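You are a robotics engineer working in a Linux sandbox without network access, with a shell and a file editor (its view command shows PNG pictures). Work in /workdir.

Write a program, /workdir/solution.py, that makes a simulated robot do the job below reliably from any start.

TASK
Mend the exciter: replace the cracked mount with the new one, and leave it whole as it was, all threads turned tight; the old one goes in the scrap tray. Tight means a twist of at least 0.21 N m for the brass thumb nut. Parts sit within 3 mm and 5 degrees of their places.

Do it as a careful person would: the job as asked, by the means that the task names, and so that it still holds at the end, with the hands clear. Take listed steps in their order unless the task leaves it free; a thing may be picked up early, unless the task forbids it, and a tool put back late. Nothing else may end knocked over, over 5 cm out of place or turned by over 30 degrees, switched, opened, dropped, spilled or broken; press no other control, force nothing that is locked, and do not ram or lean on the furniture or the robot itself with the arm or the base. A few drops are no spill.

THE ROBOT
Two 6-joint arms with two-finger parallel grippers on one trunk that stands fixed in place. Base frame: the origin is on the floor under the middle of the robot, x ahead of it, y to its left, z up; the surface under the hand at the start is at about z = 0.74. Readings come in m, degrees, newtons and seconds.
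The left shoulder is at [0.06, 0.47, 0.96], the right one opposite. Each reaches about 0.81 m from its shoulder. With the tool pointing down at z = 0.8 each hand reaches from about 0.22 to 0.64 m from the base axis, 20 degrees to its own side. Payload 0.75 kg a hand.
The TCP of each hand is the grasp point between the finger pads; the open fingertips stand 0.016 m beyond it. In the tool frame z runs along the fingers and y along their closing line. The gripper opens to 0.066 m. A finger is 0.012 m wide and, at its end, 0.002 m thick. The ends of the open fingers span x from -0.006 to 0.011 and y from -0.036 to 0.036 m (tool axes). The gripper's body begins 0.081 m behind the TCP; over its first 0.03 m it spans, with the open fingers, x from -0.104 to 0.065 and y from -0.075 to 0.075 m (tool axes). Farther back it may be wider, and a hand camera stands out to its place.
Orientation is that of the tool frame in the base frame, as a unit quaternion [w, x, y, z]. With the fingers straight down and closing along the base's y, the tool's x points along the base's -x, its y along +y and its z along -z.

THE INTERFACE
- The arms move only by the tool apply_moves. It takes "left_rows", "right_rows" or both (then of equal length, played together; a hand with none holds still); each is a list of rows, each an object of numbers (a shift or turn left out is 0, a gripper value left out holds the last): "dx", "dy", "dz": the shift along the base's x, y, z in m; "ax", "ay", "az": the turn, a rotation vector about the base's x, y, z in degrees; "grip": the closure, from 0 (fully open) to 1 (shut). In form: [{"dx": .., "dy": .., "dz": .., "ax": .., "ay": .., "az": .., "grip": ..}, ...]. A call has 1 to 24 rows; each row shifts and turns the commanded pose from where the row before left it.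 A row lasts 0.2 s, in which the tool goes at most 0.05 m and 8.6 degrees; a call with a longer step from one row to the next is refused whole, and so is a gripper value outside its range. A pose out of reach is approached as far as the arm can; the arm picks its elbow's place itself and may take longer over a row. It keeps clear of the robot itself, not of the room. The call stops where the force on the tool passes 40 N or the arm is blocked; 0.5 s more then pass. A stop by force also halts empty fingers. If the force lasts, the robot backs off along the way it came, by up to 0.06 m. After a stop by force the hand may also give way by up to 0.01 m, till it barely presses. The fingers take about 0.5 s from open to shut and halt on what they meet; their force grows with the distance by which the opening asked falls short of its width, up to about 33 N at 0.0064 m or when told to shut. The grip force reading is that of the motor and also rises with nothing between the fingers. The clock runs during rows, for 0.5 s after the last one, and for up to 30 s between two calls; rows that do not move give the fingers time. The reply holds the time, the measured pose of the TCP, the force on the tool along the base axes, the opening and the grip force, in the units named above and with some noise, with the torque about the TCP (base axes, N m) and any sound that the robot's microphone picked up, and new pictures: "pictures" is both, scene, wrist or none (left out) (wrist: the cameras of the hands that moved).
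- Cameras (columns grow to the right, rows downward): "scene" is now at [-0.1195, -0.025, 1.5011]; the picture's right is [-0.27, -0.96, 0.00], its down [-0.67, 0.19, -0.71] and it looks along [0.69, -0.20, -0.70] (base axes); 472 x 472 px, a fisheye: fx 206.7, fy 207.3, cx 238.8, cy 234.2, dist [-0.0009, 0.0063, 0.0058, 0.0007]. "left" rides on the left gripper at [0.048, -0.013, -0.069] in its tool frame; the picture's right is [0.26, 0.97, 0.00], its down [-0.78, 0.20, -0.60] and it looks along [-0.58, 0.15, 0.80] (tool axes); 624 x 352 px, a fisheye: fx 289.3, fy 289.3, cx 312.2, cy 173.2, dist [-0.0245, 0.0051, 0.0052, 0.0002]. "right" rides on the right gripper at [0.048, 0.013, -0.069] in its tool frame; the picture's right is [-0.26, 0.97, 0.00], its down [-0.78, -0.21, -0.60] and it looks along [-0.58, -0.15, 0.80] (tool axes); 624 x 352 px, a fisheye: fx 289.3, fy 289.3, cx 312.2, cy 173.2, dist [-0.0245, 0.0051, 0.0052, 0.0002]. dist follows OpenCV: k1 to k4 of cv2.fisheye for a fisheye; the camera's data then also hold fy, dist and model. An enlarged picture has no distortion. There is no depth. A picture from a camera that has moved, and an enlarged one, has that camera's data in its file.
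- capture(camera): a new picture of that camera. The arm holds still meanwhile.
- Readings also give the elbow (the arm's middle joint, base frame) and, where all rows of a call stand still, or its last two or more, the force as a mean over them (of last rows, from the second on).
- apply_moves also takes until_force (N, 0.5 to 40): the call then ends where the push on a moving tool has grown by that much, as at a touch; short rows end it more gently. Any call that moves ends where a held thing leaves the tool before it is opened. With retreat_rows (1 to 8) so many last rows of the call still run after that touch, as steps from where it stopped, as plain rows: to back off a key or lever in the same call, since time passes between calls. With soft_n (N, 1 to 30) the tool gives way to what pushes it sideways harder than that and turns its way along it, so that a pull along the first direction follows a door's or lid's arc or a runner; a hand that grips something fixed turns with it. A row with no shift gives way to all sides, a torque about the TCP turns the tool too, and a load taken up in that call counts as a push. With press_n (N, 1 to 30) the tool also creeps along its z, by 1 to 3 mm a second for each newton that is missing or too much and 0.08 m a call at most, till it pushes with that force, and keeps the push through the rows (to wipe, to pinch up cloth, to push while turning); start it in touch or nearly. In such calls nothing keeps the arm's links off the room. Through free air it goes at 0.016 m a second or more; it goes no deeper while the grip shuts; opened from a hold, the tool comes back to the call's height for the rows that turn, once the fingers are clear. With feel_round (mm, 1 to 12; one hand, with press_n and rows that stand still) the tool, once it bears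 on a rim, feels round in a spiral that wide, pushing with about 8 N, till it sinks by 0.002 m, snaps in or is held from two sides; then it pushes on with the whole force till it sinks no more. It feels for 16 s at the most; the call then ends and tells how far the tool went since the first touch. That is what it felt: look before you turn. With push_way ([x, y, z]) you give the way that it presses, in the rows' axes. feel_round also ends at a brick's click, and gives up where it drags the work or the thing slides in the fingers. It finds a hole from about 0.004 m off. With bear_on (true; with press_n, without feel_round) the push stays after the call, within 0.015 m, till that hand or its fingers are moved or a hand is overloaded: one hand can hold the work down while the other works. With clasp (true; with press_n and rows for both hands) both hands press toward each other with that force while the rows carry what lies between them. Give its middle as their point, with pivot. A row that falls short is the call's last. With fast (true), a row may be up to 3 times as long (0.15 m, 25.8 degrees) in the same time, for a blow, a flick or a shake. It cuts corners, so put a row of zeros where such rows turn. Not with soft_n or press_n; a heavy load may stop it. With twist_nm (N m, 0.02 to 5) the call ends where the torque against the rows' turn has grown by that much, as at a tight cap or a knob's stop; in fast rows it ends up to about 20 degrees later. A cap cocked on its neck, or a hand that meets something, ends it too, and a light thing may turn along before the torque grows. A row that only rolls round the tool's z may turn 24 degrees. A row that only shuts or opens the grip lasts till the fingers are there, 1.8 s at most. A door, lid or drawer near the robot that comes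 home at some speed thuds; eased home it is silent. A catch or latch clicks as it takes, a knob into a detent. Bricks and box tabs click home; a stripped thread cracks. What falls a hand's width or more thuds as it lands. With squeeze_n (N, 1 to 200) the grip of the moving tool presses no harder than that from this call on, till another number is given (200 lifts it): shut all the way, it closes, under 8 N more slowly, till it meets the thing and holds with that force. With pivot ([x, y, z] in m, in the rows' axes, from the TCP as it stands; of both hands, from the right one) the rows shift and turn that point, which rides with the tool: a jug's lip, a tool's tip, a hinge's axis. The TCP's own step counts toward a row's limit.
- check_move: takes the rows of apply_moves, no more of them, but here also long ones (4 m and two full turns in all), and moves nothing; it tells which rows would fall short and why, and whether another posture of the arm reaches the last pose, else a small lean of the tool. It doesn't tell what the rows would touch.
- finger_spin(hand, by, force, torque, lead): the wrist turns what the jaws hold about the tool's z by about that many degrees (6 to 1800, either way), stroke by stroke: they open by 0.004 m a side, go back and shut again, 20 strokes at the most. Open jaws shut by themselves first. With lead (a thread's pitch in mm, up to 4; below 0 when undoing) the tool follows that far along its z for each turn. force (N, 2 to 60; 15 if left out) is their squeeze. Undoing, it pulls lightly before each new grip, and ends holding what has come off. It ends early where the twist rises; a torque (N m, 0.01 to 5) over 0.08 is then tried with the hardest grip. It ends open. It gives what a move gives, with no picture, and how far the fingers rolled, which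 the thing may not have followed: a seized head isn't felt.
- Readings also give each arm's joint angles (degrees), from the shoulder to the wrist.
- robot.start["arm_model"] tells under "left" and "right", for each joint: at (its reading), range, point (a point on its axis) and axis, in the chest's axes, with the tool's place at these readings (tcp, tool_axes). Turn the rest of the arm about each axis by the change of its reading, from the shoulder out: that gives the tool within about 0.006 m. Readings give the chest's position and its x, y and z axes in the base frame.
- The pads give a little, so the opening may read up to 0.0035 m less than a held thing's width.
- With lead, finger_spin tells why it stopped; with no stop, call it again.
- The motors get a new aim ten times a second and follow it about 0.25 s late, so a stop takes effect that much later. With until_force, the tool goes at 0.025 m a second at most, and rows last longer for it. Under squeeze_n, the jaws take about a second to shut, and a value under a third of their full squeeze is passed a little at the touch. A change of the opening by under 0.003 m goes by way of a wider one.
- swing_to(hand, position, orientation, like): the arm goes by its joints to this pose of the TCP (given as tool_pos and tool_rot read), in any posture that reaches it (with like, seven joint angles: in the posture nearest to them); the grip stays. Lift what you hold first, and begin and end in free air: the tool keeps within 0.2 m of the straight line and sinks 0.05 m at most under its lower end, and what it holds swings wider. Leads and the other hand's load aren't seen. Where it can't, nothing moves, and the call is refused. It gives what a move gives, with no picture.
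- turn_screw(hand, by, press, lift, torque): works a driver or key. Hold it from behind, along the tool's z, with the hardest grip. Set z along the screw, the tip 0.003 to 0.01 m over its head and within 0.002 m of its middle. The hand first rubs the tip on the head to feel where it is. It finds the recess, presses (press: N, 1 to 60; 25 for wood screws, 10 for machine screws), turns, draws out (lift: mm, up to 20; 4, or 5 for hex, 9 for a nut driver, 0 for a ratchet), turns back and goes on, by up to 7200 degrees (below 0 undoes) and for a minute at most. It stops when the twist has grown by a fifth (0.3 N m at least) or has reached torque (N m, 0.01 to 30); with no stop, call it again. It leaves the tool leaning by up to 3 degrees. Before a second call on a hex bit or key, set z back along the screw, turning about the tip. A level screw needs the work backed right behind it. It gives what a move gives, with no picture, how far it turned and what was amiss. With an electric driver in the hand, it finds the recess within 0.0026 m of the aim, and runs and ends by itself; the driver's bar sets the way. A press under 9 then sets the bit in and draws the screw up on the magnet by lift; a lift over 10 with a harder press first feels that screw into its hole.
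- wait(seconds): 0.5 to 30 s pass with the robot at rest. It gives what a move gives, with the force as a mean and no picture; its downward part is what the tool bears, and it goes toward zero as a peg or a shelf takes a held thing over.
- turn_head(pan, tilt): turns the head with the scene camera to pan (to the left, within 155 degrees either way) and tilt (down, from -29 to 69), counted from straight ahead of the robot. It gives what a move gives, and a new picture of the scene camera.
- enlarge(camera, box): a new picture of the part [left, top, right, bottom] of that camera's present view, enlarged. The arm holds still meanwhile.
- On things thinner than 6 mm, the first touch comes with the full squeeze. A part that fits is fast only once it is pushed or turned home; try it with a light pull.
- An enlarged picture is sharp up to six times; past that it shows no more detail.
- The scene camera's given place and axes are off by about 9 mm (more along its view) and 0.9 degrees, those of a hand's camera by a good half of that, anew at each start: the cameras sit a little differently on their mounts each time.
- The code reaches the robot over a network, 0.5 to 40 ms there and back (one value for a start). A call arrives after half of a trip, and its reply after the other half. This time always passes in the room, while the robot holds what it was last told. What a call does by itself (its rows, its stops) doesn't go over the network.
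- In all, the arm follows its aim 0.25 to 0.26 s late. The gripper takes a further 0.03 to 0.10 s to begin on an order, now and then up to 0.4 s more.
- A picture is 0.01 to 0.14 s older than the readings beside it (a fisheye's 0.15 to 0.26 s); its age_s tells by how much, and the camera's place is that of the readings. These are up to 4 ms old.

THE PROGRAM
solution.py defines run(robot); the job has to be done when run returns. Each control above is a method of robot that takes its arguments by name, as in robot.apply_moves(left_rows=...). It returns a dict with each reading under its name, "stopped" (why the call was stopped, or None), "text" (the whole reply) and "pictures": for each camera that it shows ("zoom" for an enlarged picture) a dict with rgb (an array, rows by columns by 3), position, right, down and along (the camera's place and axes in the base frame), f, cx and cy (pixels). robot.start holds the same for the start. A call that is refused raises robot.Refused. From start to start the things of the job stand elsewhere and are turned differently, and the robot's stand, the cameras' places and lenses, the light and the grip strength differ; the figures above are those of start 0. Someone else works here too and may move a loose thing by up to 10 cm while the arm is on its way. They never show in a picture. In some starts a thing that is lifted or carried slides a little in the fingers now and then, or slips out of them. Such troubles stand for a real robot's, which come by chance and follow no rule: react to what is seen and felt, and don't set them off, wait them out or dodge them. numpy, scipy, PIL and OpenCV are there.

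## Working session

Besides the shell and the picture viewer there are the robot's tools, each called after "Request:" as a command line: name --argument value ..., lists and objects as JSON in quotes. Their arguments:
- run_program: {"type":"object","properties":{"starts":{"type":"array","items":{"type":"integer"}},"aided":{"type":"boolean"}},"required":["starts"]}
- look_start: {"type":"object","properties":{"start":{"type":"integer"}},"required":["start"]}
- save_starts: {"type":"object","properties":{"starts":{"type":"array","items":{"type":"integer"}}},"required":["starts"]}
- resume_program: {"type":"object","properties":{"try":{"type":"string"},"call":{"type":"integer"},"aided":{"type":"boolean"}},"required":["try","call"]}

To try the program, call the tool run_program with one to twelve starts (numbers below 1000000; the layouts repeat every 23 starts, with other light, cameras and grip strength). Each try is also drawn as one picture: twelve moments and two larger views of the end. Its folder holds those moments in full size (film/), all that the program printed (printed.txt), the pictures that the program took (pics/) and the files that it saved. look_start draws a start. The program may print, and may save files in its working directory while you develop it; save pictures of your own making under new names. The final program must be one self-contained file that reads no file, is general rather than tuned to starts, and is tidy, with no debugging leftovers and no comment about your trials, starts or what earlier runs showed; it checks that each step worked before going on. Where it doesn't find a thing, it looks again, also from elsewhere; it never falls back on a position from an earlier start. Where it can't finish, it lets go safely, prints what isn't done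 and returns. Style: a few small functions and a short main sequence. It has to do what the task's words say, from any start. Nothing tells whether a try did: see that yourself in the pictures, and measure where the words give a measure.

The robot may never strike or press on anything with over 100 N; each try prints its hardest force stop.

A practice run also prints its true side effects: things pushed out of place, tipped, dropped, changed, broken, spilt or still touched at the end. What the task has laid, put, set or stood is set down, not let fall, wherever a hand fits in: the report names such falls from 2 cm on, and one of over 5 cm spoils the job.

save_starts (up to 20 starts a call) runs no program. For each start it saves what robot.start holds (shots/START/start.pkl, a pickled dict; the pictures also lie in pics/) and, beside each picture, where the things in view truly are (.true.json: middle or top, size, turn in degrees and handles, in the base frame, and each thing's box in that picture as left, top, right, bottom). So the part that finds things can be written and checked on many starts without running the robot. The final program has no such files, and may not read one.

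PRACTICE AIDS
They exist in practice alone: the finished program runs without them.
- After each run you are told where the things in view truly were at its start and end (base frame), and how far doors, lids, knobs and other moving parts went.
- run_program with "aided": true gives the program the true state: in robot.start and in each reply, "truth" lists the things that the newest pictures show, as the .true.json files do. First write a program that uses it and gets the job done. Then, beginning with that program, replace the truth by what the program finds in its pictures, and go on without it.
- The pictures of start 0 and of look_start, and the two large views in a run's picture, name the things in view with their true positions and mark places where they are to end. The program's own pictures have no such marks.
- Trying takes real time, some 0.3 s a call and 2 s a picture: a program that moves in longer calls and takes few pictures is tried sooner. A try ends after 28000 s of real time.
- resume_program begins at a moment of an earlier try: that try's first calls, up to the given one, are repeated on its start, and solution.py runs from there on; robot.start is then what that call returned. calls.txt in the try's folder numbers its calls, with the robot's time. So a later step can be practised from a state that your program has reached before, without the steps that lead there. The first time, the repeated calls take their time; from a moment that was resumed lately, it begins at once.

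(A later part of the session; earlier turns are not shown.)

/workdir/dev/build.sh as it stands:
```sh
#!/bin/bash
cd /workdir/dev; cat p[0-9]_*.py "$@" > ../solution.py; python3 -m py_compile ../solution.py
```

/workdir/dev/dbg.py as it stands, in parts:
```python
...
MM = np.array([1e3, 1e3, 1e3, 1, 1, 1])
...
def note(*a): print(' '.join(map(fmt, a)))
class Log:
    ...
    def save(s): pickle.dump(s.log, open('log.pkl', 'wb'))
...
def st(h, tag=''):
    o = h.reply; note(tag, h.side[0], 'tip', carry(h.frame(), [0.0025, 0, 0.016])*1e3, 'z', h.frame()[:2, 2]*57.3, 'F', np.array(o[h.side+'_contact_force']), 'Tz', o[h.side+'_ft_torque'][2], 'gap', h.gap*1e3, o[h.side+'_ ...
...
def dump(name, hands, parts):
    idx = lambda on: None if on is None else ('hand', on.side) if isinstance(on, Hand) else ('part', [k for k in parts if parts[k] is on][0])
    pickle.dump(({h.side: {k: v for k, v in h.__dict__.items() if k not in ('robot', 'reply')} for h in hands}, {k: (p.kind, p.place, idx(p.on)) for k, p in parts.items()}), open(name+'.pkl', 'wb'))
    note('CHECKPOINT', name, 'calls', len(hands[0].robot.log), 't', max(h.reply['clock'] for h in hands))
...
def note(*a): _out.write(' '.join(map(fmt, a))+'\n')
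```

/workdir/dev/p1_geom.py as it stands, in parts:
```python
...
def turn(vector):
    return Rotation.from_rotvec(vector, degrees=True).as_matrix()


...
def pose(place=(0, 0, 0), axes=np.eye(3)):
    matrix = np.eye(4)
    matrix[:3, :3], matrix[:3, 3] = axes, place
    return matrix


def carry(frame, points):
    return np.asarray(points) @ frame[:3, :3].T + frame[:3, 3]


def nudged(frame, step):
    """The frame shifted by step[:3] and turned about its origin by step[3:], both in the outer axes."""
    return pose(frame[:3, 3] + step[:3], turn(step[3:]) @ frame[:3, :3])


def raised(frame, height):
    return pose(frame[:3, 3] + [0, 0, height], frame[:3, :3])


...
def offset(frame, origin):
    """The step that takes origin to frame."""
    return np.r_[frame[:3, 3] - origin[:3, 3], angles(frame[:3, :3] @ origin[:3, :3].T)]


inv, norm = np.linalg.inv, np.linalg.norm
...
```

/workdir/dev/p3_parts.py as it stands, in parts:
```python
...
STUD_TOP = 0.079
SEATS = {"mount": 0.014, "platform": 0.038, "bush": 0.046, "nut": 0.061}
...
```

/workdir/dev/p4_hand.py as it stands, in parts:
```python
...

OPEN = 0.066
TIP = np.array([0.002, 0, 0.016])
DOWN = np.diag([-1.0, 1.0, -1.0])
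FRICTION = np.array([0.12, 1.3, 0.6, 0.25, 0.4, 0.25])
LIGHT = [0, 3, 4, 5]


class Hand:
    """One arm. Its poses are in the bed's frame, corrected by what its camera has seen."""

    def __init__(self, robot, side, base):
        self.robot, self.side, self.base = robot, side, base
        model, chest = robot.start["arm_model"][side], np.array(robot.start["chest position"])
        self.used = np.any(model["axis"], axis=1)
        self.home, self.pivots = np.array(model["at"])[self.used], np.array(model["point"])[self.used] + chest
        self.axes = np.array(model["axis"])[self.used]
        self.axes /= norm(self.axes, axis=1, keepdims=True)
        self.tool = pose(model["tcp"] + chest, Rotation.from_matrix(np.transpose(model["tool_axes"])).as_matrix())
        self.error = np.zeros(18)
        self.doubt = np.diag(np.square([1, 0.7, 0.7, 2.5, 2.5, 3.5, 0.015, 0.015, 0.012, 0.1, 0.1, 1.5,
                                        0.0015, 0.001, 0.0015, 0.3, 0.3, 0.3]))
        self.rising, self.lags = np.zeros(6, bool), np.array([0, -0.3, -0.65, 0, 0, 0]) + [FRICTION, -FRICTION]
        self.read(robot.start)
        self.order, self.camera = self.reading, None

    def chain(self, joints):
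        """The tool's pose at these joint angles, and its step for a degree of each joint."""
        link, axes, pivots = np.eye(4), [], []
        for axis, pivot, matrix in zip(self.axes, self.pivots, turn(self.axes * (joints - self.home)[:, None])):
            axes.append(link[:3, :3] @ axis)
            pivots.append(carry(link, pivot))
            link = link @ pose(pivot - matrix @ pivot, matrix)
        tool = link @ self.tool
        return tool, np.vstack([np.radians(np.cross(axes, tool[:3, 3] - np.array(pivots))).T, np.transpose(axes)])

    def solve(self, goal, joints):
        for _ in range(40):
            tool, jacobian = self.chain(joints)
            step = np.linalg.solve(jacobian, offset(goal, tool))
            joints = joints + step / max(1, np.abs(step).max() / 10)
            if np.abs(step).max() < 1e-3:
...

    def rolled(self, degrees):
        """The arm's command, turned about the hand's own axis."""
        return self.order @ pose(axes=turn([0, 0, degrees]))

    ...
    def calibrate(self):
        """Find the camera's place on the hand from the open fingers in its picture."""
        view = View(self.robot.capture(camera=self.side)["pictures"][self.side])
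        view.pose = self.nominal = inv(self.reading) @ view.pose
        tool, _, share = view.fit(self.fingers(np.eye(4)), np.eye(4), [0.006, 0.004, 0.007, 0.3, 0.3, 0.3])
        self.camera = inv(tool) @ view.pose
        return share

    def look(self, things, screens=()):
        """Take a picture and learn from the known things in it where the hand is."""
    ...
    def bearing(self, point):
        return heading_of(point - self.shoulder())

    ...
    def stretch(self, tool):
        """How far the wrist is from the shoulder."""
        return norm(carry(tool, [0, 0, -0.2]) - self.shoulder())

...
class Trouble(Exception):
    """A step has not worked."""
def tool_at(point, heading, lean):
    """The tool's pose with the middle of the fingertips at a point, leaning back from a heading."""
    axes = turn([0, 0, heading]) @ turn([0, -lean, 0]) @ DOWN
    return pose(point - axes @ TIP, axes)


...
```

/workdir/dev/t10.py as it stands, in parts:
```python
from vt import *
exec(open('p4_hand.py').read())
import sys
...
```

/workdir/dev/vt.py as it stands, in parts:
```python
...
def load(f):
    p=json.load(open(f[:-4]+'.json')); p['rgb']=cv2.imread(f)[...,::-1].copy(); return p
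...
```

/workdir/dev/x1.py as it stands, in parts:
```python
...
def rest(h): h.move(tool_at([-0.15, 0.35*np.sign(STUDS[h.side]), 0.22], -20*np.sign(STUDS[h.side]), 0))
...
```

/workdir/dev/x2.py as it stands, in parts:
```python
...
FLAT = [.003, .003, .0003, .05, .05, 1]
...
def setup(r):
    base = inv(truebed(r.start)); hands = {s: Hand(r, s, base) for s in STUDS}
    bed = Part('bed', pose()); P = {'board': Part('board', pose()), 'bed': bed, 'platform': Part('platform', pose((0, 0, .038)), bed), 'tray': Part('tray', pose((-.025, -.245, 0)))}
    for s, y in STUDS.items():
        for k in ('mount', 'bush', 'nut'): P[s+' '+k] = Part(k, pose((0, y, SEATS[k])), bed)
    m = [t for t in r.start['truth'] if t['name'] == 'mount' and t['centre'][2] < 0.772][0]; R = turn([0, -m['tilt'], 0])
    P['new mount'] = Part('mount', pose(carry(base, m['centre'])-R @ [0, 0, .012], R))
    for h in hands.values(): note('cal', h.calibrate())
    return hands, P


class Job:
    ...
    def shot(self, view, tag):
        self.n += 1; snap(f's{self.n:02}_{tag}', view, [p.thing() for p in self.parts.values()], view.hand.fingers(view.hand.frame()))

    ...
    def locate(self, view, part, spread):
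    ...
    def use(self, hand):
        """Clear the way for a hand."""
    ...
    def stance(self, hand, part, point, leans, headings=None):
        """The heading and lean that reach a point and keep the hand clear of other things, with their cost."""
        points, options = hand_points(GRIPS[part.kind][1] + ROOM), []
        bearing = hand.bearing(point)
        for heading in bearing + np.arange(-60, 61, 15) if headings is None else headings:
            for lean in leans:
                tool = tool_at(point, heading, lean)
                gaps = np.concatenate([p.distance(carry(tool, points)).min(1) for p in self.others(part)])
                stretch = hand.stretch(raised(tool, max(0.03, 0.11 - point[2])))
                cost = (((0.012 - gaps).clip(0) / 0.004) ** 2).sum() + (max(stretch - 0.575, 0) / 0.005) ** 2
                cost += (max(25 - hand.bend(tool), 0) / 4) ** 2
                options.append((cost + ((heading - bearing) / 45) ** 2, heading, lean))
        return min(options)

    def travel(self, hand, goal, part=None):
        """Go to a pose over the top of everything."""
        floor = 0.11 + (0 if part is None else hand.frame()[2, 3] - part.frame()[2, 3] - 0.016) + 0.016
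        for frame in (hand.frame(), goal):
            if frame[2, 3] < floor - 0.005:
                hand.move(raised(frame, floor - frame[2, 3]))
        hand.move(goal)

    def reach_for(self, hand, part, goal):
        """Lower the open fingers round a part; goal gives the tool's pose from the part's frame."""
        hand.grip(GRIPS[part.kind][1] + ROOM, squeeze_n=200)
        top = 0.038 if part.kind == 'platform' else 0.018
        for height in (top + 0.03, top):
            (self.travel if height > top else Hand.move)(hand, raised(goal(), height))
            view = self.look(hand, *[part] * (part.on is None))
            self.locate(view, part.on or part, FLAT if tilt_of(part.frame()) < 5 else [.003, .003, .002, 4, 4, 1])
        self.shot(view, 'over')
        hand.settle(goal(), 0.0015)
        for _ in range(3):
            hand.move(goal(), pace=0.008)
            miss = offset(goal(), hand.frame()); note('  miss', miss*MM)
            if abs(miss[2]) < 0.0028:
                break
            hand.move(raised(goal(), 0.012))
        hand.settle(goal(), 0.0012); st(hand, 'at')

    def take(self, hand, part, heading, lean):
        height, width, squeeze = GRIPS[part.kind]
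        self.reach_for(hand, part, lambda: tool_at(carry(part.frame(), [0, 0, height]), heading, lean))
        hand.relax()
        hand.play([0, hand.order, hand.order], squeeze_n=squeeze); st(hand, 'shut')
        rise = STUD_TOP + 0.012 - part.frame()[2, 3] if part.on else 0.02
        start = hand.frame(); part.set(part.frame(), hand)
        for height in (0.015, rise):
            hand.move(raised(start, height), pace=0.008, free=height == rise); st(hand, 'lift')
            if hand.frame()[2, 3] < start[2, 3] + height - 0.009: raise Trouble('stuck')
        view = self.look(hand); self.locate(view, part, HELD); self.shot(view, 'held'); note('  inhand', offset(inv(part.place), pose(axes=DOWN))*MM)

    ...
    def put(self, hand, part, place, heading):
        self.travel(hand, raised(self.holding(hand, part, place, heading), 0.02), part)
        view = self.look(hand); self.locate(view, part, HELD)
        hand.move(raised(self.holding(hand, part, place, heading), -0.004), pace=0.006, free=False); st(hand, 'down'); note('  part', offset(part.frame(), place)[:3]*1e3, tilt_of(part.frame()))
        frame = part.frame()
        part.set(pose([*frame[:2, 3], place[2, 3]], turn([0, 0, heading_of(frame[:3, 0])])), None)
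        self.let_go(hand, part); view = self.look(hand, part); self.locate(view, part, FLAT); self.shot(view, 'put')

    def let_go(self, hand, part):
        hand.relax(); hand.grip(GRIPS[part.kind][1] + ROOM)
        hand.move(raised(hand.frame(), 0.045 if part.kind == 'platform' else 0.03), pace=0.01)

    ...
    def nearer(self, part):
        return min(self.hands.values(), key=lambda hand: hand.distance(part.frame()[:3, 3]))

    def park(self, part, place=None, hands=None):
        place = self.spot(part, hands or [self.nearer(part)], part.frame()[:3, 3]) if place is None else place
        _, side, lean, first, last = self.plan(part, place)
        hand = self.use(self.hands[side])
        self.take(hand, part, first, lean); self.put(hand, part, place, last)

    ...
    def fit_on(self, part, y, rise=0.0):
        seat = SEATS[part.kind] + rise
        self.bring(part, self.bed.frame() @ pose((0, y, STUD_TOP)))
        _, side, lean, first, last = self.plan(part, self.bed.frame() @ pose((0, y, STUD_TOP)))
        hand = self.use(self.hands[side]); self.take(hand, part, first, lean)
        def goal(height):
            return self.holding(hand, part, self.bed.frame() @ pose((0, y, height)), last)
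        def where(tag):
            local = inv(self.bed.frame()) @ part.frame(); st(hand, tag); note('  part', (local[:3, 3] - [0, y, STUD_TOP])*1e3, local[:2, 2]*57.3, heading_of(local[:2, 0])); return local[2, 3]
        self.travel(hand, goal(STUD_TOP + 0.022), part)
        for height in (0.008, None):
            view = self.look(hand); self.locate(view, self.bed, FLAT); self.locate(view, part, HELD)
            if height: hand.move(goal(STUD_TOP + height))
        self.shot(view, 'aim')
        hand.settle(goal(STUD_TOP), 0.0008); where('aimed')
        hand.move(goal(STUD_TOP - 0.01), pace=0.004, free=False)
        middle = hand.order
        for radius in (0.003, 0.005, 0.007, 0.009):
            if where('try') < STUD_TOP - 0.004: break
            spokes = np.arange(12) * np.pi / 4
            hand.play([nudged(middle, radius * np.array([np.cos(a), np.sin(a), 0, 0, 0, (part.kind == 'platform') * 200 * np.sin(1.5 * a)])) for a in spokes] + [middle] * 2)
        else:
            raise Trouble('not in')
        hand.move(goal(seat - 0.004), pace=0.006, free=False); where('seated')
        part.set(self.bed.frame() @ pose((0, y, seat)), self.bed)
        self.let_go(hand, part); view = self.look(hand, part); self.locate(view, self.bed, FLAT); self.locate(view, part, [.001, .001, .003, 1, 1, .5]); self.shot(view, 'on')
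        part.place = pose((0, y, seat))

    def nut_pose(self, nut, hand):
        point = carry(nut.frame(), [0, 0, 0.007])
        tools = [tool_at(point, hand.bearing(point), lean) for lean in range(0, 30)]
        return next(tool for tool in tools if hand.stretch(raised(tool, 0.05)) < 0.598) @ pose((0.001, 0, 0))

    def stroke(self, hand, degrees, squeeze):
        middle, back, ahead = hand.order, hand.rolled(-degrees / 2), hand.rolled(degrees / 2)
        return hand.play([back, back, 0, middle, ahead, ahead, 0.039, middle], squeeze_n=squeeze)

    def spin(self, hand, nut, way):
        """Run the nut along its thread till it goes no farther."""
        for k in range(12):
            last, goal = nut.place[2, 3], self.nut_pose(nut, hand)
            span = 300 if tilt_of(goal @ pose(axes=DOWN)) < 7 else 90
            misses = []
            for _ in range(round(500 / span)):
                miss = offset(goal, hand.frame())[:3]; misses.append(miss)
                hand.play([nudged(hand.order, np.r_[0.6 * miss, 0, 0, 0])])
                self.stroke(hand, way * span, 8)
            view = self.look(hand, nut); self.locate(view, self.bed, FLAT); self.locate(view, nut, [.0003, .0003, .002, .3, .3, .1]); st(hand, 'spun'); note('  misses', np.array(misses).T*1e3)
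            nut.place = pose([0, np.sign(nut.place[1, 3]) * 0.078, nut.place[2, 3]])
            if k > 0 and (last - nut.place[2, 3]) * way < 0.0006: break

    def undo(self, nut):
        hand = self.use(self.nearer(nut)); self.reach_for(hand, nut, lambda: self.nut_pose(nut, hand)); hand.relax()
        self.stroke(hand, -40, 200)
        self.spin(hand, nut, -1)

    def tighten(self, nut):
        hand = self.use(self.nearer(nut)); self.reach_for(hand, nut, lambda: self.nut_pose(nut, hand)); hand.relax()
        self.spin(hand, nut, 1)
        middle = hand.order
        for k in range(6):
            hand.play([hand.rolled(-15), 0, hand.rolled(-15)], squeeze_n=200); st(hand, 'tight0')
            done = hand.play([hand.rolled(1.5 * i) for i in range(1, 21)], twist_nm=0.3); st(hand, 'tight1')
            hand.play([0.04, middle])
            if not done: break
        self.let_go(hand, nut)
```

```bash
cd /workdir/dev; python3 - <<'E'
import pickle
L=pickle.load(open('../runs/018_start0/log.pkl','rb'))
for i,(n,kw,o) in enumerate(L):
    if 10<=i<26 or 64<=i<86 or 161<=i<182: print(i,n[:5],o['right_joint angles'],o['right_tool_pos'],o['right_tool_rot'],o['right_elbow'])
E
```

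```text
10 apply [20.1, 56.7, 0.0, 32.8, 0.1, 81.7, 0.3] [0.6365, -0.2592, 0.8797] [0.075, -0.17, 0.982, 0.014] [0.3246, -0.3746, 1.0758]
11 apply [20.1, 56.7, 0.0, 32.8, 0.1, 81.7, 0.3] [0.6365, -0.2592, 0.8798] [0.075, -0.17, 0.982, 0.014] [0.3246, -0.3746, 1.0758]
12 apply [20.1, 56.7, 0.0, 32.8, 0.1, 81.7, 0.3] [0.6366, -0.2593, 0.8799] [0.075, -0.17, 0.982, 0.014] [0.3246, -0.3746, 1.0758]
13 apply [20.1, 56.5, 0.0, 32.4, -0.1, 82.1, 9.7] [0.6373, -0.2597, 0.8844] [0.077, -0.089, 0.993, 0.019] [0.3249, -0.3733, 1.0779]
14 apply [20.1, 56.5, 0.0, 32.1, 0.0, 82.4, 0.2] [0.637, -0.2592, 0.8863] [0.078, -0.172, 0.982, 0.014] [0.3249, -0.3733, 1.0779]
15 apply [20.1, 56.6, 0.0, 32.3, 0.1, 82.2, 9.4] [0.637, -0.259, 0.8837] [0.075, -0.092, 0.993, 0.021] [0.3235, -0.3718, 1.0739]
16 apply [20.1, 56.6, 0.0, 32.4, -0.1, 82.1, 0.6] [0.6367, -0.2598, 0.8828] [0.077, -0.168, 0.983, 0.013] [0.3235, -0.3718, 1.0739]
17 apply [20.1, 56.6, 0.0, 32.2, 0.1, 82.2, 9.6] [0.6371, -0.2589, 0.8845] [0.076, -0.091, 0.993, 0.022] [0.3235, -0.3718, 1.0739]
18 apply [20.1, 56.5, 0.0, 32.6, 0.0, 81.9, 0.5] [0.6371, -0.2595, 0.8829] [0.077, -0.169, 0.983, 0.014] [0.3265, -0.3753, 1.0741]
19 apply [20.1, 56.6, 0.0, 31.6, 0.0, 82.5, 9.6] [0.6381, -0.2593, 0.8877] [0.079, -0.09, 0.993, 0.02] [0.3265, -0.3753, 1.0741]
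20 apply [20.1, 56.5, 0.0, 32.2, 0.0, 82.2, 0.6] [0.6375, -0.2594, 0.8859] [0.079, -0.168, 0.983, 0.014] [0.3265, -0.3753, 1.0741]
21 apply [20.1, 56.5, 0.0, 32.9, 0.0, 81.8, 9.5] [0.6364, -0.2599, 0.8814] [0.075, -0.091, 0.993, 0.019] [0.3265, -0.3753, 1.0741]
22 apply [20.1, 56.6, 0.0, 32.6, 0.0, 81.8, 0.7] [0.6371, -0.2593, 0.8817] [0.077, -0.167, 0.983, 0.014] [0.3246, -0.3729, 1.0758]
23 apply [20.1, 56.6, 0.0, 33.1, 0.1, 81.6, 89.6] [0.6362, -0.2592, 0.8796] [0.043, 0.569, 0.819, 0.062] [0.3246, -0.3729, 1.0758]
24 apply [20.1, 56.4, 0.0, 31.8, 0.0, 82.5, 0.4] [0.638, -0.2591, 0.8884] [0.081, -0.17, 0.982, 0.015] [0.3251, -0.374, 1.0776]
25 apply [20.0, 56.6, 0.0, 32.4, 0.0, 82.0, 89.5] [0.6375, -0.2594, 0.8838] [0.046, 0.568, 0.819, 0.065] [0.3251, -0.374, 1.0776]
64 swing [20.0, 56.2, 0.0, 32.0, 0.0, 82.4, 0.0] [0.6377, -0.2596, 0.8895] [0.081, -0.173, 0.982, 0.014] [0.3274, -0.3715, 1.0777]
65 apply [20.0, 56.3, 0.0, 32.5, 0.0, 82.4, 0.0] [0.6359, -0.2598, 0.8851] [0.075, -0.173, 0.982, 0.013] [0.326, -0.3713, 1.0779]
66 apply [20.0, 56.4, 0.0, 32.5, 0.0, 82.5, 0.0] [0.6357, -0.2599, 0.8849] [0.075, -0.173, 0.982, 0.013] [0.3284, -0.3745, 1.0774]
67 apply [20.0, 56.4, 0.0, 32.5, 0.0, 82.5, 0.0] [0.6356, -0.2599, 0.8848] [0.074, -0.173, 0.982, 0.013] [0.3284, -0.3745, 1.0774]
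68 apply [20.0, 56.0, 0.0, 30.1, 0.0, 82.8, 0.0] [0.6422, -0.258, 0.9028] [0.095, -0.172, 0.98, 0.017] [0.3256, -0.3731, 1.0787]
69 apply [20.0, 56.0, 0.0, 30.1, 0.0, 82.8, 0.0] [0.6424, -0.258, 0.903] [0.095, -0.172, 0.98, 0.017] [0.3256, -0.3731, 1.0787]
70 apply [20.0, 56.0, 0.0, 30.0, 0.0, 82.8, 0.0] [0.6425, -0.2579, 0.9031] [0.096, -0.172, 0.98, 0.017] [0.3256, -0.3731, 1.0787]
71 apply [20.0, 56.5, 0.0, 32.6, 0.1, 82.5, 0.0] [0.6353, -0.2602, 0.8837] [0.073, -0.172, 0.982, 0.014] [0.3275, -0.3743, 1.0768]
72 apply [20.0, 56.4, 0.0, 32.6, 0.1, 82.6, 0.0] [0.6351, -0.2605, 0.8837] [0.072, -0.172, 0.982, 0.013] [0.3275, -0.3743, 1.0768]
73 apply [20.0, 56.5, 0.0, 32.5, 0.1, 82.6, 0.0] [0.6352, -0.2605, 0.8838] [0.072, -0.172, 0.982, 0.013] [0.3275, -0.3743, 1.0768]
74 apply [20.0, 56.1, 0.0, 29.0, 0.1, 83.2, 0.0] [0.644, -0.2574, 0.9074] [0.1, -0.172, 0.98, 0.018] [0.3223, -0.3704, 1.0787]
75 apply [20.0, 56.5, 0.0, 28.3, 0.1, 83.5, 0.0] [0.6445, -0.2572, 0.9076] [0.1, -0.172, 0.98, 0.018] [0.3257, -0.3712, 1.076]
76 apply [20.0, 56.5, 0.0, 28.3, 0.1, 83.6, 0.0] [0.6448, -0.257, 0.9076] [0.1, -0.172, 0.98, 0.018] [0.3257, -0.3712, 1.076]
77 swing [20.0, 57.5, 0.0, 33.3, 0.0, 82.3, 0.0] [0.6322, -0.2617, 0.868] [0.059, -0.172, 0.983, 0.01] [0.3274, -0.372, 1.0718]
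78 swing [20.0, 57.5, 0.0, 33.5, 0.0, 82.3, 0.0] [0.6319, -0.2618, 0.8674] [0.058, -0.173, 0.983, 0.01] [0.3274, -0.372, 1.0718]
79 swing [20.0, 57.1, 0.0, 32.0, 0.0, 81.7, 0.0] [0.6393, -0.2591, 0.8808] [0.08, -0.172, 0.982, 0.014] [0.3288, -0.3731, 1.071]
80 swing [20.0, 57.1, 0.0, 31.6, 0.0, 81.7, 0.0] [0.6405, -0.2587, 0.8833] [0.083, -0.172, 0.981, 0.015] [0.3288, -0.3731, 1.071]
81 swing [20.0, 57.3, 0.0, 33.3, 0.0, 82.1, 0.0] [0.6331, -0.2613, 0.8699] [0.063, -0.172, 0.983, 0.011] [0.3281, -0.3733, 1.0732]
82 swing [20.0, 57.3, 0.0, 33.3, 0.0, 82.2, 0.0] [0.6327, -0.2615, 0.87] [0.062, -0.172, 0.983, 0.011] [0.3274, -0.3698, 1.0686]
83 swing [20.0, 57.0, 0.0, 31.5, 0.1, 82.1, 0.0] [0.6394, -0.2588, 0.8846] [0.081, -0.172, 0.982, 0.015] [0.3264, -0.371, 1.0742]
84 swing [20.0, 56.9, 0.0, 31.4, 0.0, 82.1, 0.0] [0.6396, -0.2591, 0.885] [0.081, -0.172, 0.982, 0.015] [0.3264, -0.371, 1.0742]
85 apply [20.0, 57.1, 0.0, 31.8, 0.1, 83.5, 0.0] [0.6337, -0.2612, 0.8807] [0.066, -0.172, 0.983, 0.012] [0.3256, -0.3739, 1.0713]
161 swing [20.0, 46.3, 0.0, 55.1, 0.1, 69.1, 0.0] [0.6094, -0.2696, 0.8677] [0.082, -0.172, 0.982, 0.015] [0.3014, -0.3851, 1.1245]
162 apply [20.0, 46.4, 0.0, 56.8, 0.1, 68.9, 0.0] [0.6029, -0.2719, 0.8579] [0.068, -0.173, 0.983, 0.014] [0.3014, -0.3851, 1.1245]
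163 apply [20.0, 46.4, 0.0, 56.8, 0.1, 69.0, 0.0] [0.6027, -0.272, 0.858] [0.067, -0.173, 0.983, 0.014] [0.3014, -0.3851, 1.1245]
164 apply [20.0, 46.4, 0.0, 56.8, 0.1, 69.0, 0.0] [0.6027, -0.272, 0.8581] [0.067, -0.172, 0.983, 0.013] [0.3014, -0.3851, 1.1245]
165 apply [20.0, 46.2, 0.0, 53.9, 0.1, 69.0, 0.0] [0.6152, -0.2675, 0.8757] [0.093, -0.172, 0.981, 0.017] [0.3019, -0.3821, 1.1244]
166 apply [20.0, 46.2, 0.0, 53.6, 0.1, 69.2, 0.0] [0.6157, -0.2673, 0.8775] [0.094, -0.172, 0.98, 0.017] [0.3019, -0.3821, 1.1244]
167 apply [20.0, 46.2, 0.0, 53.5, 0.1, 69.3, 0.0] [0.6158, -0.2672, 0.8777] [0.094, -0.172, 0.98, 0.017] [0.3019, -0.3821, 1.1244]
168 apply [20.0, 46.3, 0.0, 55.8, 0.1, 69.5, 0.0] [0.6054, -0.2711, 0.8635] [0.072, -0.172, 0.982, 0.013] [0.3015, -0.3802, 1.1241]
169 apply [20.0, 46.3, 0.0, 55.8, 0.1, 69.6, 0.0] [0.6054, -0.2711, 0.8634] [0.072, -0.172, 0.982, 0.013] [0.3015, -0.3802, 1.1241]
170 apply [20.0, 46.3, 0.0, 55.8, 0.1, 69.6, 0.0] [0.6053, -0.2711, 0.8634] [0.071, -0.173, 0.982, 0.013] [0.3015, -0.3802, 1.1241]
171 apply [20.0, 46.2, 0.0, 53.3, 0.0, 69.7, 0.0] [0.6156, -0.2674, 0.8792] [0.093, -0.172, 0.981, 0.017] [0.3013, -0.3829, 1.1247]
172 apply [20.0, 46.2, 0.0, 53.0, 0.0, 69.8, 0.0] [0.6165, -0.2672, 0.8806] [0.095, -0.172, 0.98, 0.018] [0.3013, -0.3829, 1.1247]
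173 apply [20.0, 46.2, 0.0, 52.9, 0.0, 69.8, 0.0] [0.6166, -0.2671, 0.8808] [0.095, -0.172, 0.98, 0.018] [0.3013, -0.3829, 1.1247]
174 swing [20.0, 46.4, 0.0, 56.5, 0.0, 69.0, 0.0] [0.6039, -0.2719, 0.8593] [0.07, -0.173, 0.982, 0.012] [0.3012, -0.3816, 1.1259]
175 swing [20.0, 46.4, 0.0, 56.6, 0.0, 69.0, 0.0] [0.6037, -0.272, 0.8589] [0.07, -0.173, 0.982, 0.012] [0.3012, -0.3816, 1.1259]
176 swing [20.0, 46.2, 0.0, 54.8, 0.0, 68.9, 0.0] [0.6119, -0.269, 0.8703] [0.087, -0.173, 0.981, 0.015] [0.3026, -0.3805, 1.1272]
177 swing [20.0, 46.2, 0.0, 54.6, 0.0, 68.9, 0.0] [0.6127, -0.2688, 0.8712] [0.088, -0.173, 0.981, 0.016] [0.3026, -0.3805, 1.1272]
178 swing [20.0, 46.3, 0.0, 56.3, 0.2, 68.9, 0.0] [0.6046, -0.2709, 0.8604] [0.072, -0.172, 0.982, 0.014] [0.3028, -0.3825, 1.1239]
179 swing [20.0, 46.3, 0.0, 56.6, 0.2, 68.9, 0.0] [0.6035, -0.2714, 0.859] [0.07, -0.173, 0.982, 0.014] [0.3028, -0.3825, 1.1239]
180 swing [20.0, 46.2, 0.0, 54.3, 0.0, 68.9, 0.0] [0.6138, -0.2685, 0.8734] [0.091, -0.173, 0.981, 0.016] [0.3013, -0.3817, 1.1242]
181 swing [20.0, 46.2, 0.0, 54.2, -0.1, 68.9, 0.0] [0.6142, -0.2684, 0.8742] [0.092, -0.173, 0.981, 0.016] [0.3013, -0.3817, 1.1242]
```

```bash
cd /workdir/dev
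cp p4_hand.py old_p4_hand.txt
python3 - <<'E'
s=open('p4_hand.py').read()
a=s.index('OPEN = 0.066'); b=s.index('    def rolled(')
new='''OPEN = 0.066
TIP = np.array([0.002, 0, 0.016])
DOWN = np.diag([-1.0, 1.0, -1.0])
SAG = np.array([0, -1.7, -0.65, 0, 0, 0])
FRICTION = np.array([0.12, 1.45, 0.5, 0.2, 0.35, 0.4])
JOINTS, NO_SHOULDER, LIGHT = [0, 1, 2, 3, 4, 5], [0, 2, 3, 4, 5], [0, 3, 4, 5]


class Hand:
    """One arm. Its poses are in the bed's frame, corrected by what its camera has seen."""

    def __init__(self, robot, side, base):
        self.robot, self.side, self.base = robot, side, base
        model, chest = robot.start["arm_model"][side], np.array(robot.start["chest position"])
        self.used = np.any(model["axis"], axis=1)
        self.home, self.pivots = np.array(model["at"])[self.used], np.array(model["point"])[self.used] + chest
        self.axes = np.array(model["axis"])[self.used]
        self.axes /= norm(self.axes, axis=1, keepdims=True)
        self.tool = pose(model["tcp"] + chest, Rotation.from_matrix(np.transpose(model["tool_axes"])).as_matrix())
        self.error = np.zeros(18)
        self.doubt = np.diag(np.square([1, 0.7, 0.7, 2.5, 2.5, 3.5, 0.015, 0.015, 0.012, 0.1, 0.1, 1.5,
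                                        0.0015, 0.001, 0.0015, 0.3, 0.3, 0.3]))
        self.sag, self.friction = SAG.copy(), FRICTION.copy()
        self.read(robot.start)
        self.order, self.synced, self.camera = self.reading, False, None

    def chain(self, joints):
        """The tool's pose at these joint angles, and its step for a degree of each joint."""
        link, axes, pivots = np.eye(4), [], []
        for axis, pivot, matrix in zip(self.axes, self.pivots, turn(self.axes * (joints - self.home)[:, None])):
            axes.append(link[:3, :3] @ axis)
            pivots.append(carry(link, pivot))
            link = link @ pose(pivot - matrix @ pivot, matrix)
        tool = link @ self.tool
        return tool, np.vstack([np.radians(np.cross(axes, tool[:3, 3] - np.array(pivots))).T, np.transpose(axes)])

    def solve(self, goal, joints, free=JOINTS):
        """The joint angles that come nearest to a pose; the light joints alone cannot mind its height."""
        weights, joints = np.array([1000, 1000, 1000 * (free != LIGHT), 0.3, 0.3, 0.3]), joints.copy()
        for _ in range(40):
            tool, jacobian = self.chain(joints)
            miss = offset(goal, tool) * weights
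            step = np.linalg.lstsq(jacobian[:, free] * weights[:, None], miss, rcond=None)[0]
            joints[free] += step / max(1, np.abs(step).max() / 10)
            if np.abs(step).max() < 1e-3:
                return joints
        raise Trouble(f"a pose is out of the {self.side} arm's reach")

    def frame(self, error=None):
        """Where the tool is."""
        error = self.error if error is None else error
        return nudged(self.base, error[6:12]) @ self.chain(self.joints + error[:6])[0] @ nudged(np.eye(4), error[12:])

    def joints_for(self, goal, near, free=JOINTS):
        goal = inv(nudged(self.base, self.error[6:12])) @ goal @ inv(nudged(np.eye(4), self.error[12:]))
        return self.solve(goal, near + self.error[:6], free) - self.error[:6]

    def read(self, reply):
        w, x, y, z = reply[f"{self.side}_tool_rot"]
        self.reading = pose(reply[f"{self.side}_tool_pos"], Rotation.from_quat([x, y, z, w]).as_matrix())
        self.joints = self.solve(self.reading, np.array(reply[f"{self.side}_joint angles"])[self.used])
        self.gap, self.reply = reply[f"{self.side}_finger_gap"], reply

    def lead(self, joints, ways=0):
        """The command that brings the joints to these angles from these sides, against weight and friction."""
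        lag = self.sag + self.friction * ways
        lag[1] *= norm(self.chain(joints)[0][:2, 3] - self.pivots[1, :2]) / 0.6
        return self.chain(joints + lag)[0]

    def learn(self, before, aim, ways):
        """Correct the sag and the friction of the joints that have moved by how far they fell short."""
        short = (aim - self.joints).clip(-1, 1) * (ways * (self.joints - before) > 0.3)
        self.sag += 0.25 * short
        self.friction = (self.friction + 0.1 * short * ways).clip(0.5 * FRICTION, 2 * FRICTION)

    def sync(self):
        """Give the arm a command that is exactly known, as it is not at the start or after a stop."""
        self.order = self.lead(self.joints)
        like = np.zeros(len(self.used))
        like[self.used] = self.joints
        self.read(self.robot.swing_to(hand=self.side, position=self.order[:3, 3].tolist(), like=like.tolist(),
                                      orientation=np.roll(Rotation.from_matrix(self.order[:3, :3]).as_quat(), 1).tolist()))
        self.synced = not self.reply["stopped"]

    def play(self, orders, **options):
        """Command the arm through a list of poses and gaps. False if the call was stopped."""
        rows = []
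        for order in orders:
            if np.ndim(order) == 0:
                rows.append({"grip": float(np.clip(1 - order / OPEN, 0, 1))})
                continue
            step = offset(order, self.order).round(7)
            rolls = norm(step[:3]) < 1e-6 and norm(np.cross(step[3:], order[:3, 2])) < 1e-3
            count = int(max(norm(step[:3]) / 0.045, norm(step[3:]) / (23 if rolls else 8.2))) + 1
            rows += [dict(zip(("dx", "dy", "dz", "ax", "ay", "az"), (step / count).tolist()))] * count
            self.order = order
        for first in range(0, len(rows), 24):
            self.read(self.robot.apply_moves(**{f"{self.side}_rows": rows[first:first + 24]}, **options))
            if self.reply["stopped"]:
                note("STOPPED", self.reply["stopped"])
                self.order, self.synced = self.reading, False
                return False
        return True

    def move(self, goal, pace=0.025, touching=False):
        """Go straight to a pose, ending slowly. The shoulder moves in jerks, so it is spared small steps."""
        start, before = self.frame(), self.joints
        step, joints, orders = offset(goal, start), before, []
        length, left = max(norm(step[:3]), norm(step[3:]) / 280), [0]
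        while left[-1] <= length:
            left.append(left[-1] + min(pace, 0.001 + 0.6 * left[-1]))
        spared = length < 0.05 and abs(self.joints_for(goal, before)[1] - before[1]) < 1
        for share in 1 - np.array(left[-2::-1]) / left[-1]:
            joints, last = self.joints_for(nudged(start, step * share), joints, NO_SHOULDER if spared else JOINTS), joints
            ways = np.sign((joints - last).round(2))
            orders.append(self.lead(joints, ways))
        done = self.play(orders + orders[-1:])
        if done and not touching:
            self.learn(before, joints, ways)
        note('   mv', self.side[0], 'S' if spared else '-', 'short', joints - self.joints, 'ways', ways[1:3], 'dq', (self.joints - before)[1:3], 'q3 %.0f' % joints[2], 'sag', self.sag[[1, 2, 4]], 'fr', self.friction[[1, 2, 4]], 'miss', offset(goal, self.frame()) * MM)
        return done

    def settle(self, goal, across, height, tries=6):
        """Bring the tool within these distances of a pose by small steps, with the shoulder at rest."""
        extra = np.zeros(6)
        for k in range(tries):
            miss = offset(goal, self.frame())
            if norm(miss[:2]) < across and abs(miss[2]) < height:
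                break
            aim = self.joints_for(goal, self.joints, LIGHT if abs(miss[2]) < height else NO_SHOULDER)
            ways = np.sign((aim - self.joints).round(1))
            self.play([self.lead(aim + extra, ways)] * 2)
            extra += 0.5 * (aim - self.joints).clip(-0.6, 0.6) * np.abs(ways)
        miss = offset(goal, self.frame())
        note('   settle', k, miss * MM)
        return norm(miss[:2]) < 2 * across and abs(miss[2]) < 2 * height

    def relax(self):
        """Take all push off the joints, so that the arm rests where it is."""
        self.play([self.lead(self.joints)])

'''
open('p4_hand.py','w').write(s[:a]+new+s[b:])
s=open('x2.py').read()
s=s.replace("free=False","touching=True").replace("free=height == rise","touching=height != rise")
s=s.replace("    for h in hands.values(): note('cal', h.calibrate())","    for h in hands.values(): note('cal', h.calibrate()); h.sync()")
s=s.replace("(max(stretch - 0.575, 0) / 0.005) ** 2","(max(stretch - 0.56, 0) / 0.007) ** 2")
s=s.replace('''                hand.move(raised(frame, floor - frame[2, 3]))
        hand.move(goal)
''','''                hand.move(raised(frame, floor - frame[2, 3]))
            if not hand.synced:
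                hand.sync()
        hand.move(goal)
''')
a=s.index("        hand.settle(goal(), 0.0015)"); b=s.index("    def take(")
s=s[:a]+'''        hand.settle(goal(), 0.002, 1)
        hand.move(goal(), pace=0.008)
        hand.settle(goal(), 0.0012, 0.002); st(hand, 'at')

'''+s[b:]
s=s.replace("        hand.relax()\n        hand.play([0, hand.order","        hand.play([0, hand.order")
s=s.replace("hand.settle(goal(STUD_TOP), 0.0008)","hand.settle(goal(STUD_TOP), 0.0008, 1)")
a=s.index("    def nut_pose(")
s=s[:a]+'''    def nut_pose(self, nut, hand):
        point = carry(self.bed.frame(), [0, nut.place[1, 3], (SEATS['nut'] + nut.place[2, 3]) / 2 + 0.007])
        low = point * [1, 1, 0] + [0, 0, 0.07]
        lean = next(lean for lean in range(40) if hand.stretch(tool_at(low, hand.bearing(low), lean)) < 0.56 + lean / 1500)
        return tool_at(point, hand.bearing(point), lean) @ pose((0.001, 0, 0))

    def stroke(self, hand, goal, roll, degrees, squeeze):
        hand.play([0.04, hand.rolled(-degrees / 2 - roll)])
        hand.settle(goal @ pose(axes=turn([0, 0, -degrees / 2])), 0.0025, 0.0025)
        done = hand.play([0, hand.rolled(degrees)], squeeze_n=squeeze); st(hand, '  stroke')
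        return degrees / 2

    def spin(self, hand, nut, way):
        """Run the nut along its thread till it goes no farther."""
        for k in range(12):
            last, goal, roll = nut.place[2, 3], self.nut_pose(nut, hand), 0
            span = 2 * np.degrees(np.arcsin(min(1, 0.2 / max(norm(goal[:2, 2]), 0.01))))
            for _ in range(round(540 / span)):
                roll = self.stroke(hand, goal, roll, way * span, 8)
                if not hand.synced: raise Trouble('stop in stroke')
            hand.play([0.04, hand.rolled(-roll)])
            view = self.look(hand, nut); self.locate(view, self.bed, FLAT); self.locate(view, nut, [.0003, .0003, .002, .3, .3, .1]); st(hand, 'spun'); self.shot(view, 'spun')
            nut.place = pose([0, np.sign(nut.place[1, 3]) * 0.078, nut.place[2, 3]])
            if (last - nut.place[2, 3]) * way < 0.0006 and (k or way > 0): break

    def undo(self, nut):
        hand = self.use(self.nearer(nut)); self.reach_for(hand, nut, lambda: self.nut_pose(nut, hand))
        roll = self.stroke(hand, self.nut_pose(nut, hand), 0, -40, 200)
        hand.play([0.04, hand.rolled(-roll)])
        self.spin(hand, nut, -1)

    def tighten(self, nut):
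        hand = self.use(self.nearer(nut)); self.reach_for(hand, nut, lambda: self.nut_pose(nut, hand))
        self.spin(hand, nut, 1)
        middle = hand.order
        for k in range(6):
            hand.play([hand.rolled(-15), 0, hand.rolled(-15)], squeeze_n=200); st(hand, 'tight0')
            done = hand.play([hand.rolled(1.5 * i) for i in range(1, 21)], twist_nm=0.3); st(hand, 'tight1')
            hand.play([0.04, middle])
            if not done: break
        self.let_go(hand, nut)
'''
open('x3.py','w').write(s)
E
cat > e14.py <<'E'
def run(robot):
    r = Log(robot); hands, P = setup(r); J = Job(hands, P); H = list(hands.values())
    try:
        for s in ('right', 'left'):
            J.undo(P[s+' nut']); J.park(P[s+' nut']); J.park(P[s+' bush'])
        dump('bare', H, P)
    except Exception as e:
        import traceback; print(traceback.format_exc()[-400:])
    finally:
        r.save()
E
./build.sh dbg.py x3.py e14.py
```

```text
(no output)
```

Request:
run_program --starts '[0,11,12]' --aided true

```text
start 0: the program ran to its end; ended at 243 s after 129 calls; force stops 0; side effects: ex nut is still touched; picture: runs/019_start0/film.png
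truly, at the start (base frame, m): exciter bed middle [0.495, -0.085, 0.791], turned -90.0 degrees; motor platform middle [0.495, -0.085, 0.817], turned -90.0 degrees; mount middle [0.381, 0.117, 0.759], turned -5.0 degrees; top bush middle [0.495, -0.007, 0.805], turned -90.0 degrees; mount middle [0.495, -0.163, 0.778], turned -90.0 degrees; top bush middle [0.495, -0.163, 0.805], turned -90.0 degrees; brass thumb nut middle [0.495, -0.007, 0.82], turned -90.0 degrees; brass thumb nut middle [0.495, -0.163, 0.82], turned -90.0 degrees; cracked mount middle [0.495, -0.007, 0.778], turned -90.0 degrees; scrap tray top [0.47, -0.33, 0.756], turned -90.0 degrees; scrap tray middle [0.47, -0.33, 0.767], turned -90.0 degrees; exciter repair board middle [0.53, -0.085, 0.746], turned -90.0 degrees
truly, at the end (base frame, m): exciter bed middle [0.497, -0.085, 0.791], turned -89.0 degrees; motor platform middle [0.497, -0.085, 0.817], turned -89.0 degrees; mount middle [0.381, 0.117, 0.759], turned -5.0 degrees; top bush middle [0.497, -0.007, 0.805], turned -76.0 degrees; mount middle [0.498, -0.163, 0.778], turned -89.0 degrees; top bush middle [0.589, -0.284, 0.759], turned -105.0 degrees; brass thumb nut middle [0.496, -0.007, 0.822], turned -106.0 degrees; brass thumb nut middle [0.608, -0.216, 0.759], turned 93.0 degrees; cracked mount middle [0.496, -0.007, 0.778], turned -89.0 degrees; scrap tray top [0.47, -0.33, 0.756], turned -90.0 degrees; exciter repair board middle [0.53, -0.085, 0.746], turned -90.0 degrees; exciter leaflet middle [0.785, -0.052, 0.873], turned -90.0 degrees; scrap tray middle [0.47, -0.33, 0.767], turned -90.0 degrees; red t-shirt middle [0.786, 0.285, 0.751]
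n.py", line 776, in run
    J.undo(P[s+' nut']); J.park(P[s+' nut']); J.park(P[s+' bush'])
    ~~~~~~^^^^^^^^^^^^^
  File "solution.py", line 760, in undo
    self.spin(hand, nut, -1)
    ~~~~~~~~~^^^^^^^^^^^^^^^
  File "solution.py", line 750, in spin
    if not hand.synced: raise Trouble('stop in stroke')
                        ^^^^^^^^^^^^^^^^^^^^^^^^^^^^^^^
<run_path>.Trouble: stop in stroke

start 11: the program ran to its end; ended at 25 s after 16 calls; force stops 0; side effects: ex nut is still touched; picture: runs/019_start11/film.png
truly, at the start (base frame, m): exciter bed middle [0.495, 0.015, 0.791], turned -90.0 degrees; motor platform middle [0.495, 0.015, 0.817], turned -90.0 degrees; mount middle [0.436, 0.271, 0.764], turned 131.0 degrees; top bush middle [0.495, 0.093, 0.805], turned -90.0 degrees; mount middle [0.495, -0.063, 0.778], turned -90.0 degrees; top bush middle [0.495, -0.063, 0.805], turned -90.0 degrees; brass thumb nut middle [0.495, 0.093, 0.82], turned -90.0 degrees; brass thumb nut middle [0.495, -0.063, 0.82], turned -90.0 degrees; cracked mount middle [0.495, 0.093, 0.778], turned -90.0 degrees; scrap tray top [0.47, -0.23, 0.756], turned -90.0 degrees; scrap tray middle [0.47, -0.23, 0.767], turned -90.0 degrees; exciter repair board middle [0.53, 0.015, 0.746], turned -90.0 degrees
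truly, at the end (base frame, m): exciter bed middle [0.495, 0.015, 0.791], turned -90.0 degrees; motor platform middle [0.495, 0.015, 0.817], turned -90.0 degrees; mount middle [0.436, 0.271, 0.764], turned 131.0 degrees; top bush middle [0.495, 0.093, 0.805], turned -90.0 degrees; mount middle [0.495, -0.063, 0.778], turned -90.0 degrees; top bush middle [0.495, -0.063, 0.805], turned -90.0 degrees; brass thumb nut middle [0.495, 0.093, 0.82], turned -90.0 degrees; brass thumb nut middle [0.495, -0.063, 0.821], turned 8.0 degrees; cracked mount middle [0.495, 0.093, 0.778], turned -90.0 degrees; scrap tray top [0.47, -0.23, 0.756], turned -90.0 degrees; exciter repair board middle [0.53, 0.015, 0.746], turned -90.0 degrees; scrap tray middle [0.47, -0.23, 0.767], turned -90.0 degrees; exciter leaflet middle [0.789, -0.023, 0.873], turned -88.0 degrees
n.py", line 776, in run
    J.undo(P[s+' nut']); J.park(P[s+' nut']); J.park(P[s+' bush'])
    ~~~~~~^^^^^^^^^^^^^
  File "solution.py", line 760, in undo
    self.spin(hand, nut, -1)
    ~~~~~~~~~^^^^^^^^^^^^^^^
  File "solution.py", line 750, in spin
    if not hand.synced: raise Trouble('stop in stroke')
                        ^^^^^^^^^^^^^^^^^^^^^^^^^^^^^^^
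<run_path>.Trouble: stop in stroke

start 12: the program ran to its end; ended at 572 s after 296 calls; force stops 0; side effects: none; picture: runs/019_start12/film.png
truly, at the start (base frame, m): exciter bed middle [0.553, 0.139, 0.791], turned -91.0 degrees; motor platform middle [0.553, 0.139, 0.817], turned -91.0 degrees; mount middle [0.48, 0.4, 0.764], turned 108.0 degrees; top bush middle [0.554, 0.217, 0.805], turned -91.0 degrees; mount middle [0.552, 0.061, 0.778], turned -91.0 degrees; top bush middle [0.552, 0.061, 0.805], turned -91.0 degrees; brass thumb nut middle [0.554, 0.217, 0.82], turned -91.0 degrees; brass thumb nut middle [0.552, 0.061, 0.82], turned -91.0 degrees; cracked mount middle [0.554, 0.217, 0.778], turned -91.0 degrees; scrap tray top [0.523, -0.106, 0.756], turned -91.0 degrees; scrap tray middle [0.523, -0.106, 0.767], turned -91.0 degrees; exciter repair board middle [0.588, 0.138, 0.746], turned -91.0 degrees
truly, at the end (base frame, m): exciter bed middle [0.554, 0.138, 0.791], turned -90.0 degrees; motor platform middle [0.554, 0.138, 0.817], turned -90.0 degrees; mount middle [0.48, 0.4, 0.764], turned 108.0 degrees; top bush middle [0.497, 0.308, 0.759], turned -84.0 degrees; top bush middle [0.64, 0.317, 0.759], turned -111.0 degrees; brass thumb nut middle [0.56, 0.319, 0.759], turned 154.0 degrees; scrap tray top [0.523, -0.106, 0.756], turned -91.0 degrees; exciter repair board middle [0.588, 0.138, 0.746], turned -91.0 degrees; scrap tray middle [0.523, -0.106, 0.767], turned -91.0 degrees; red t-shirt middle [0.836, 0.485, 0.751]; exciter leaflet middle [0.845, 0.115, 0.873], turned -90.0 degrees
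```

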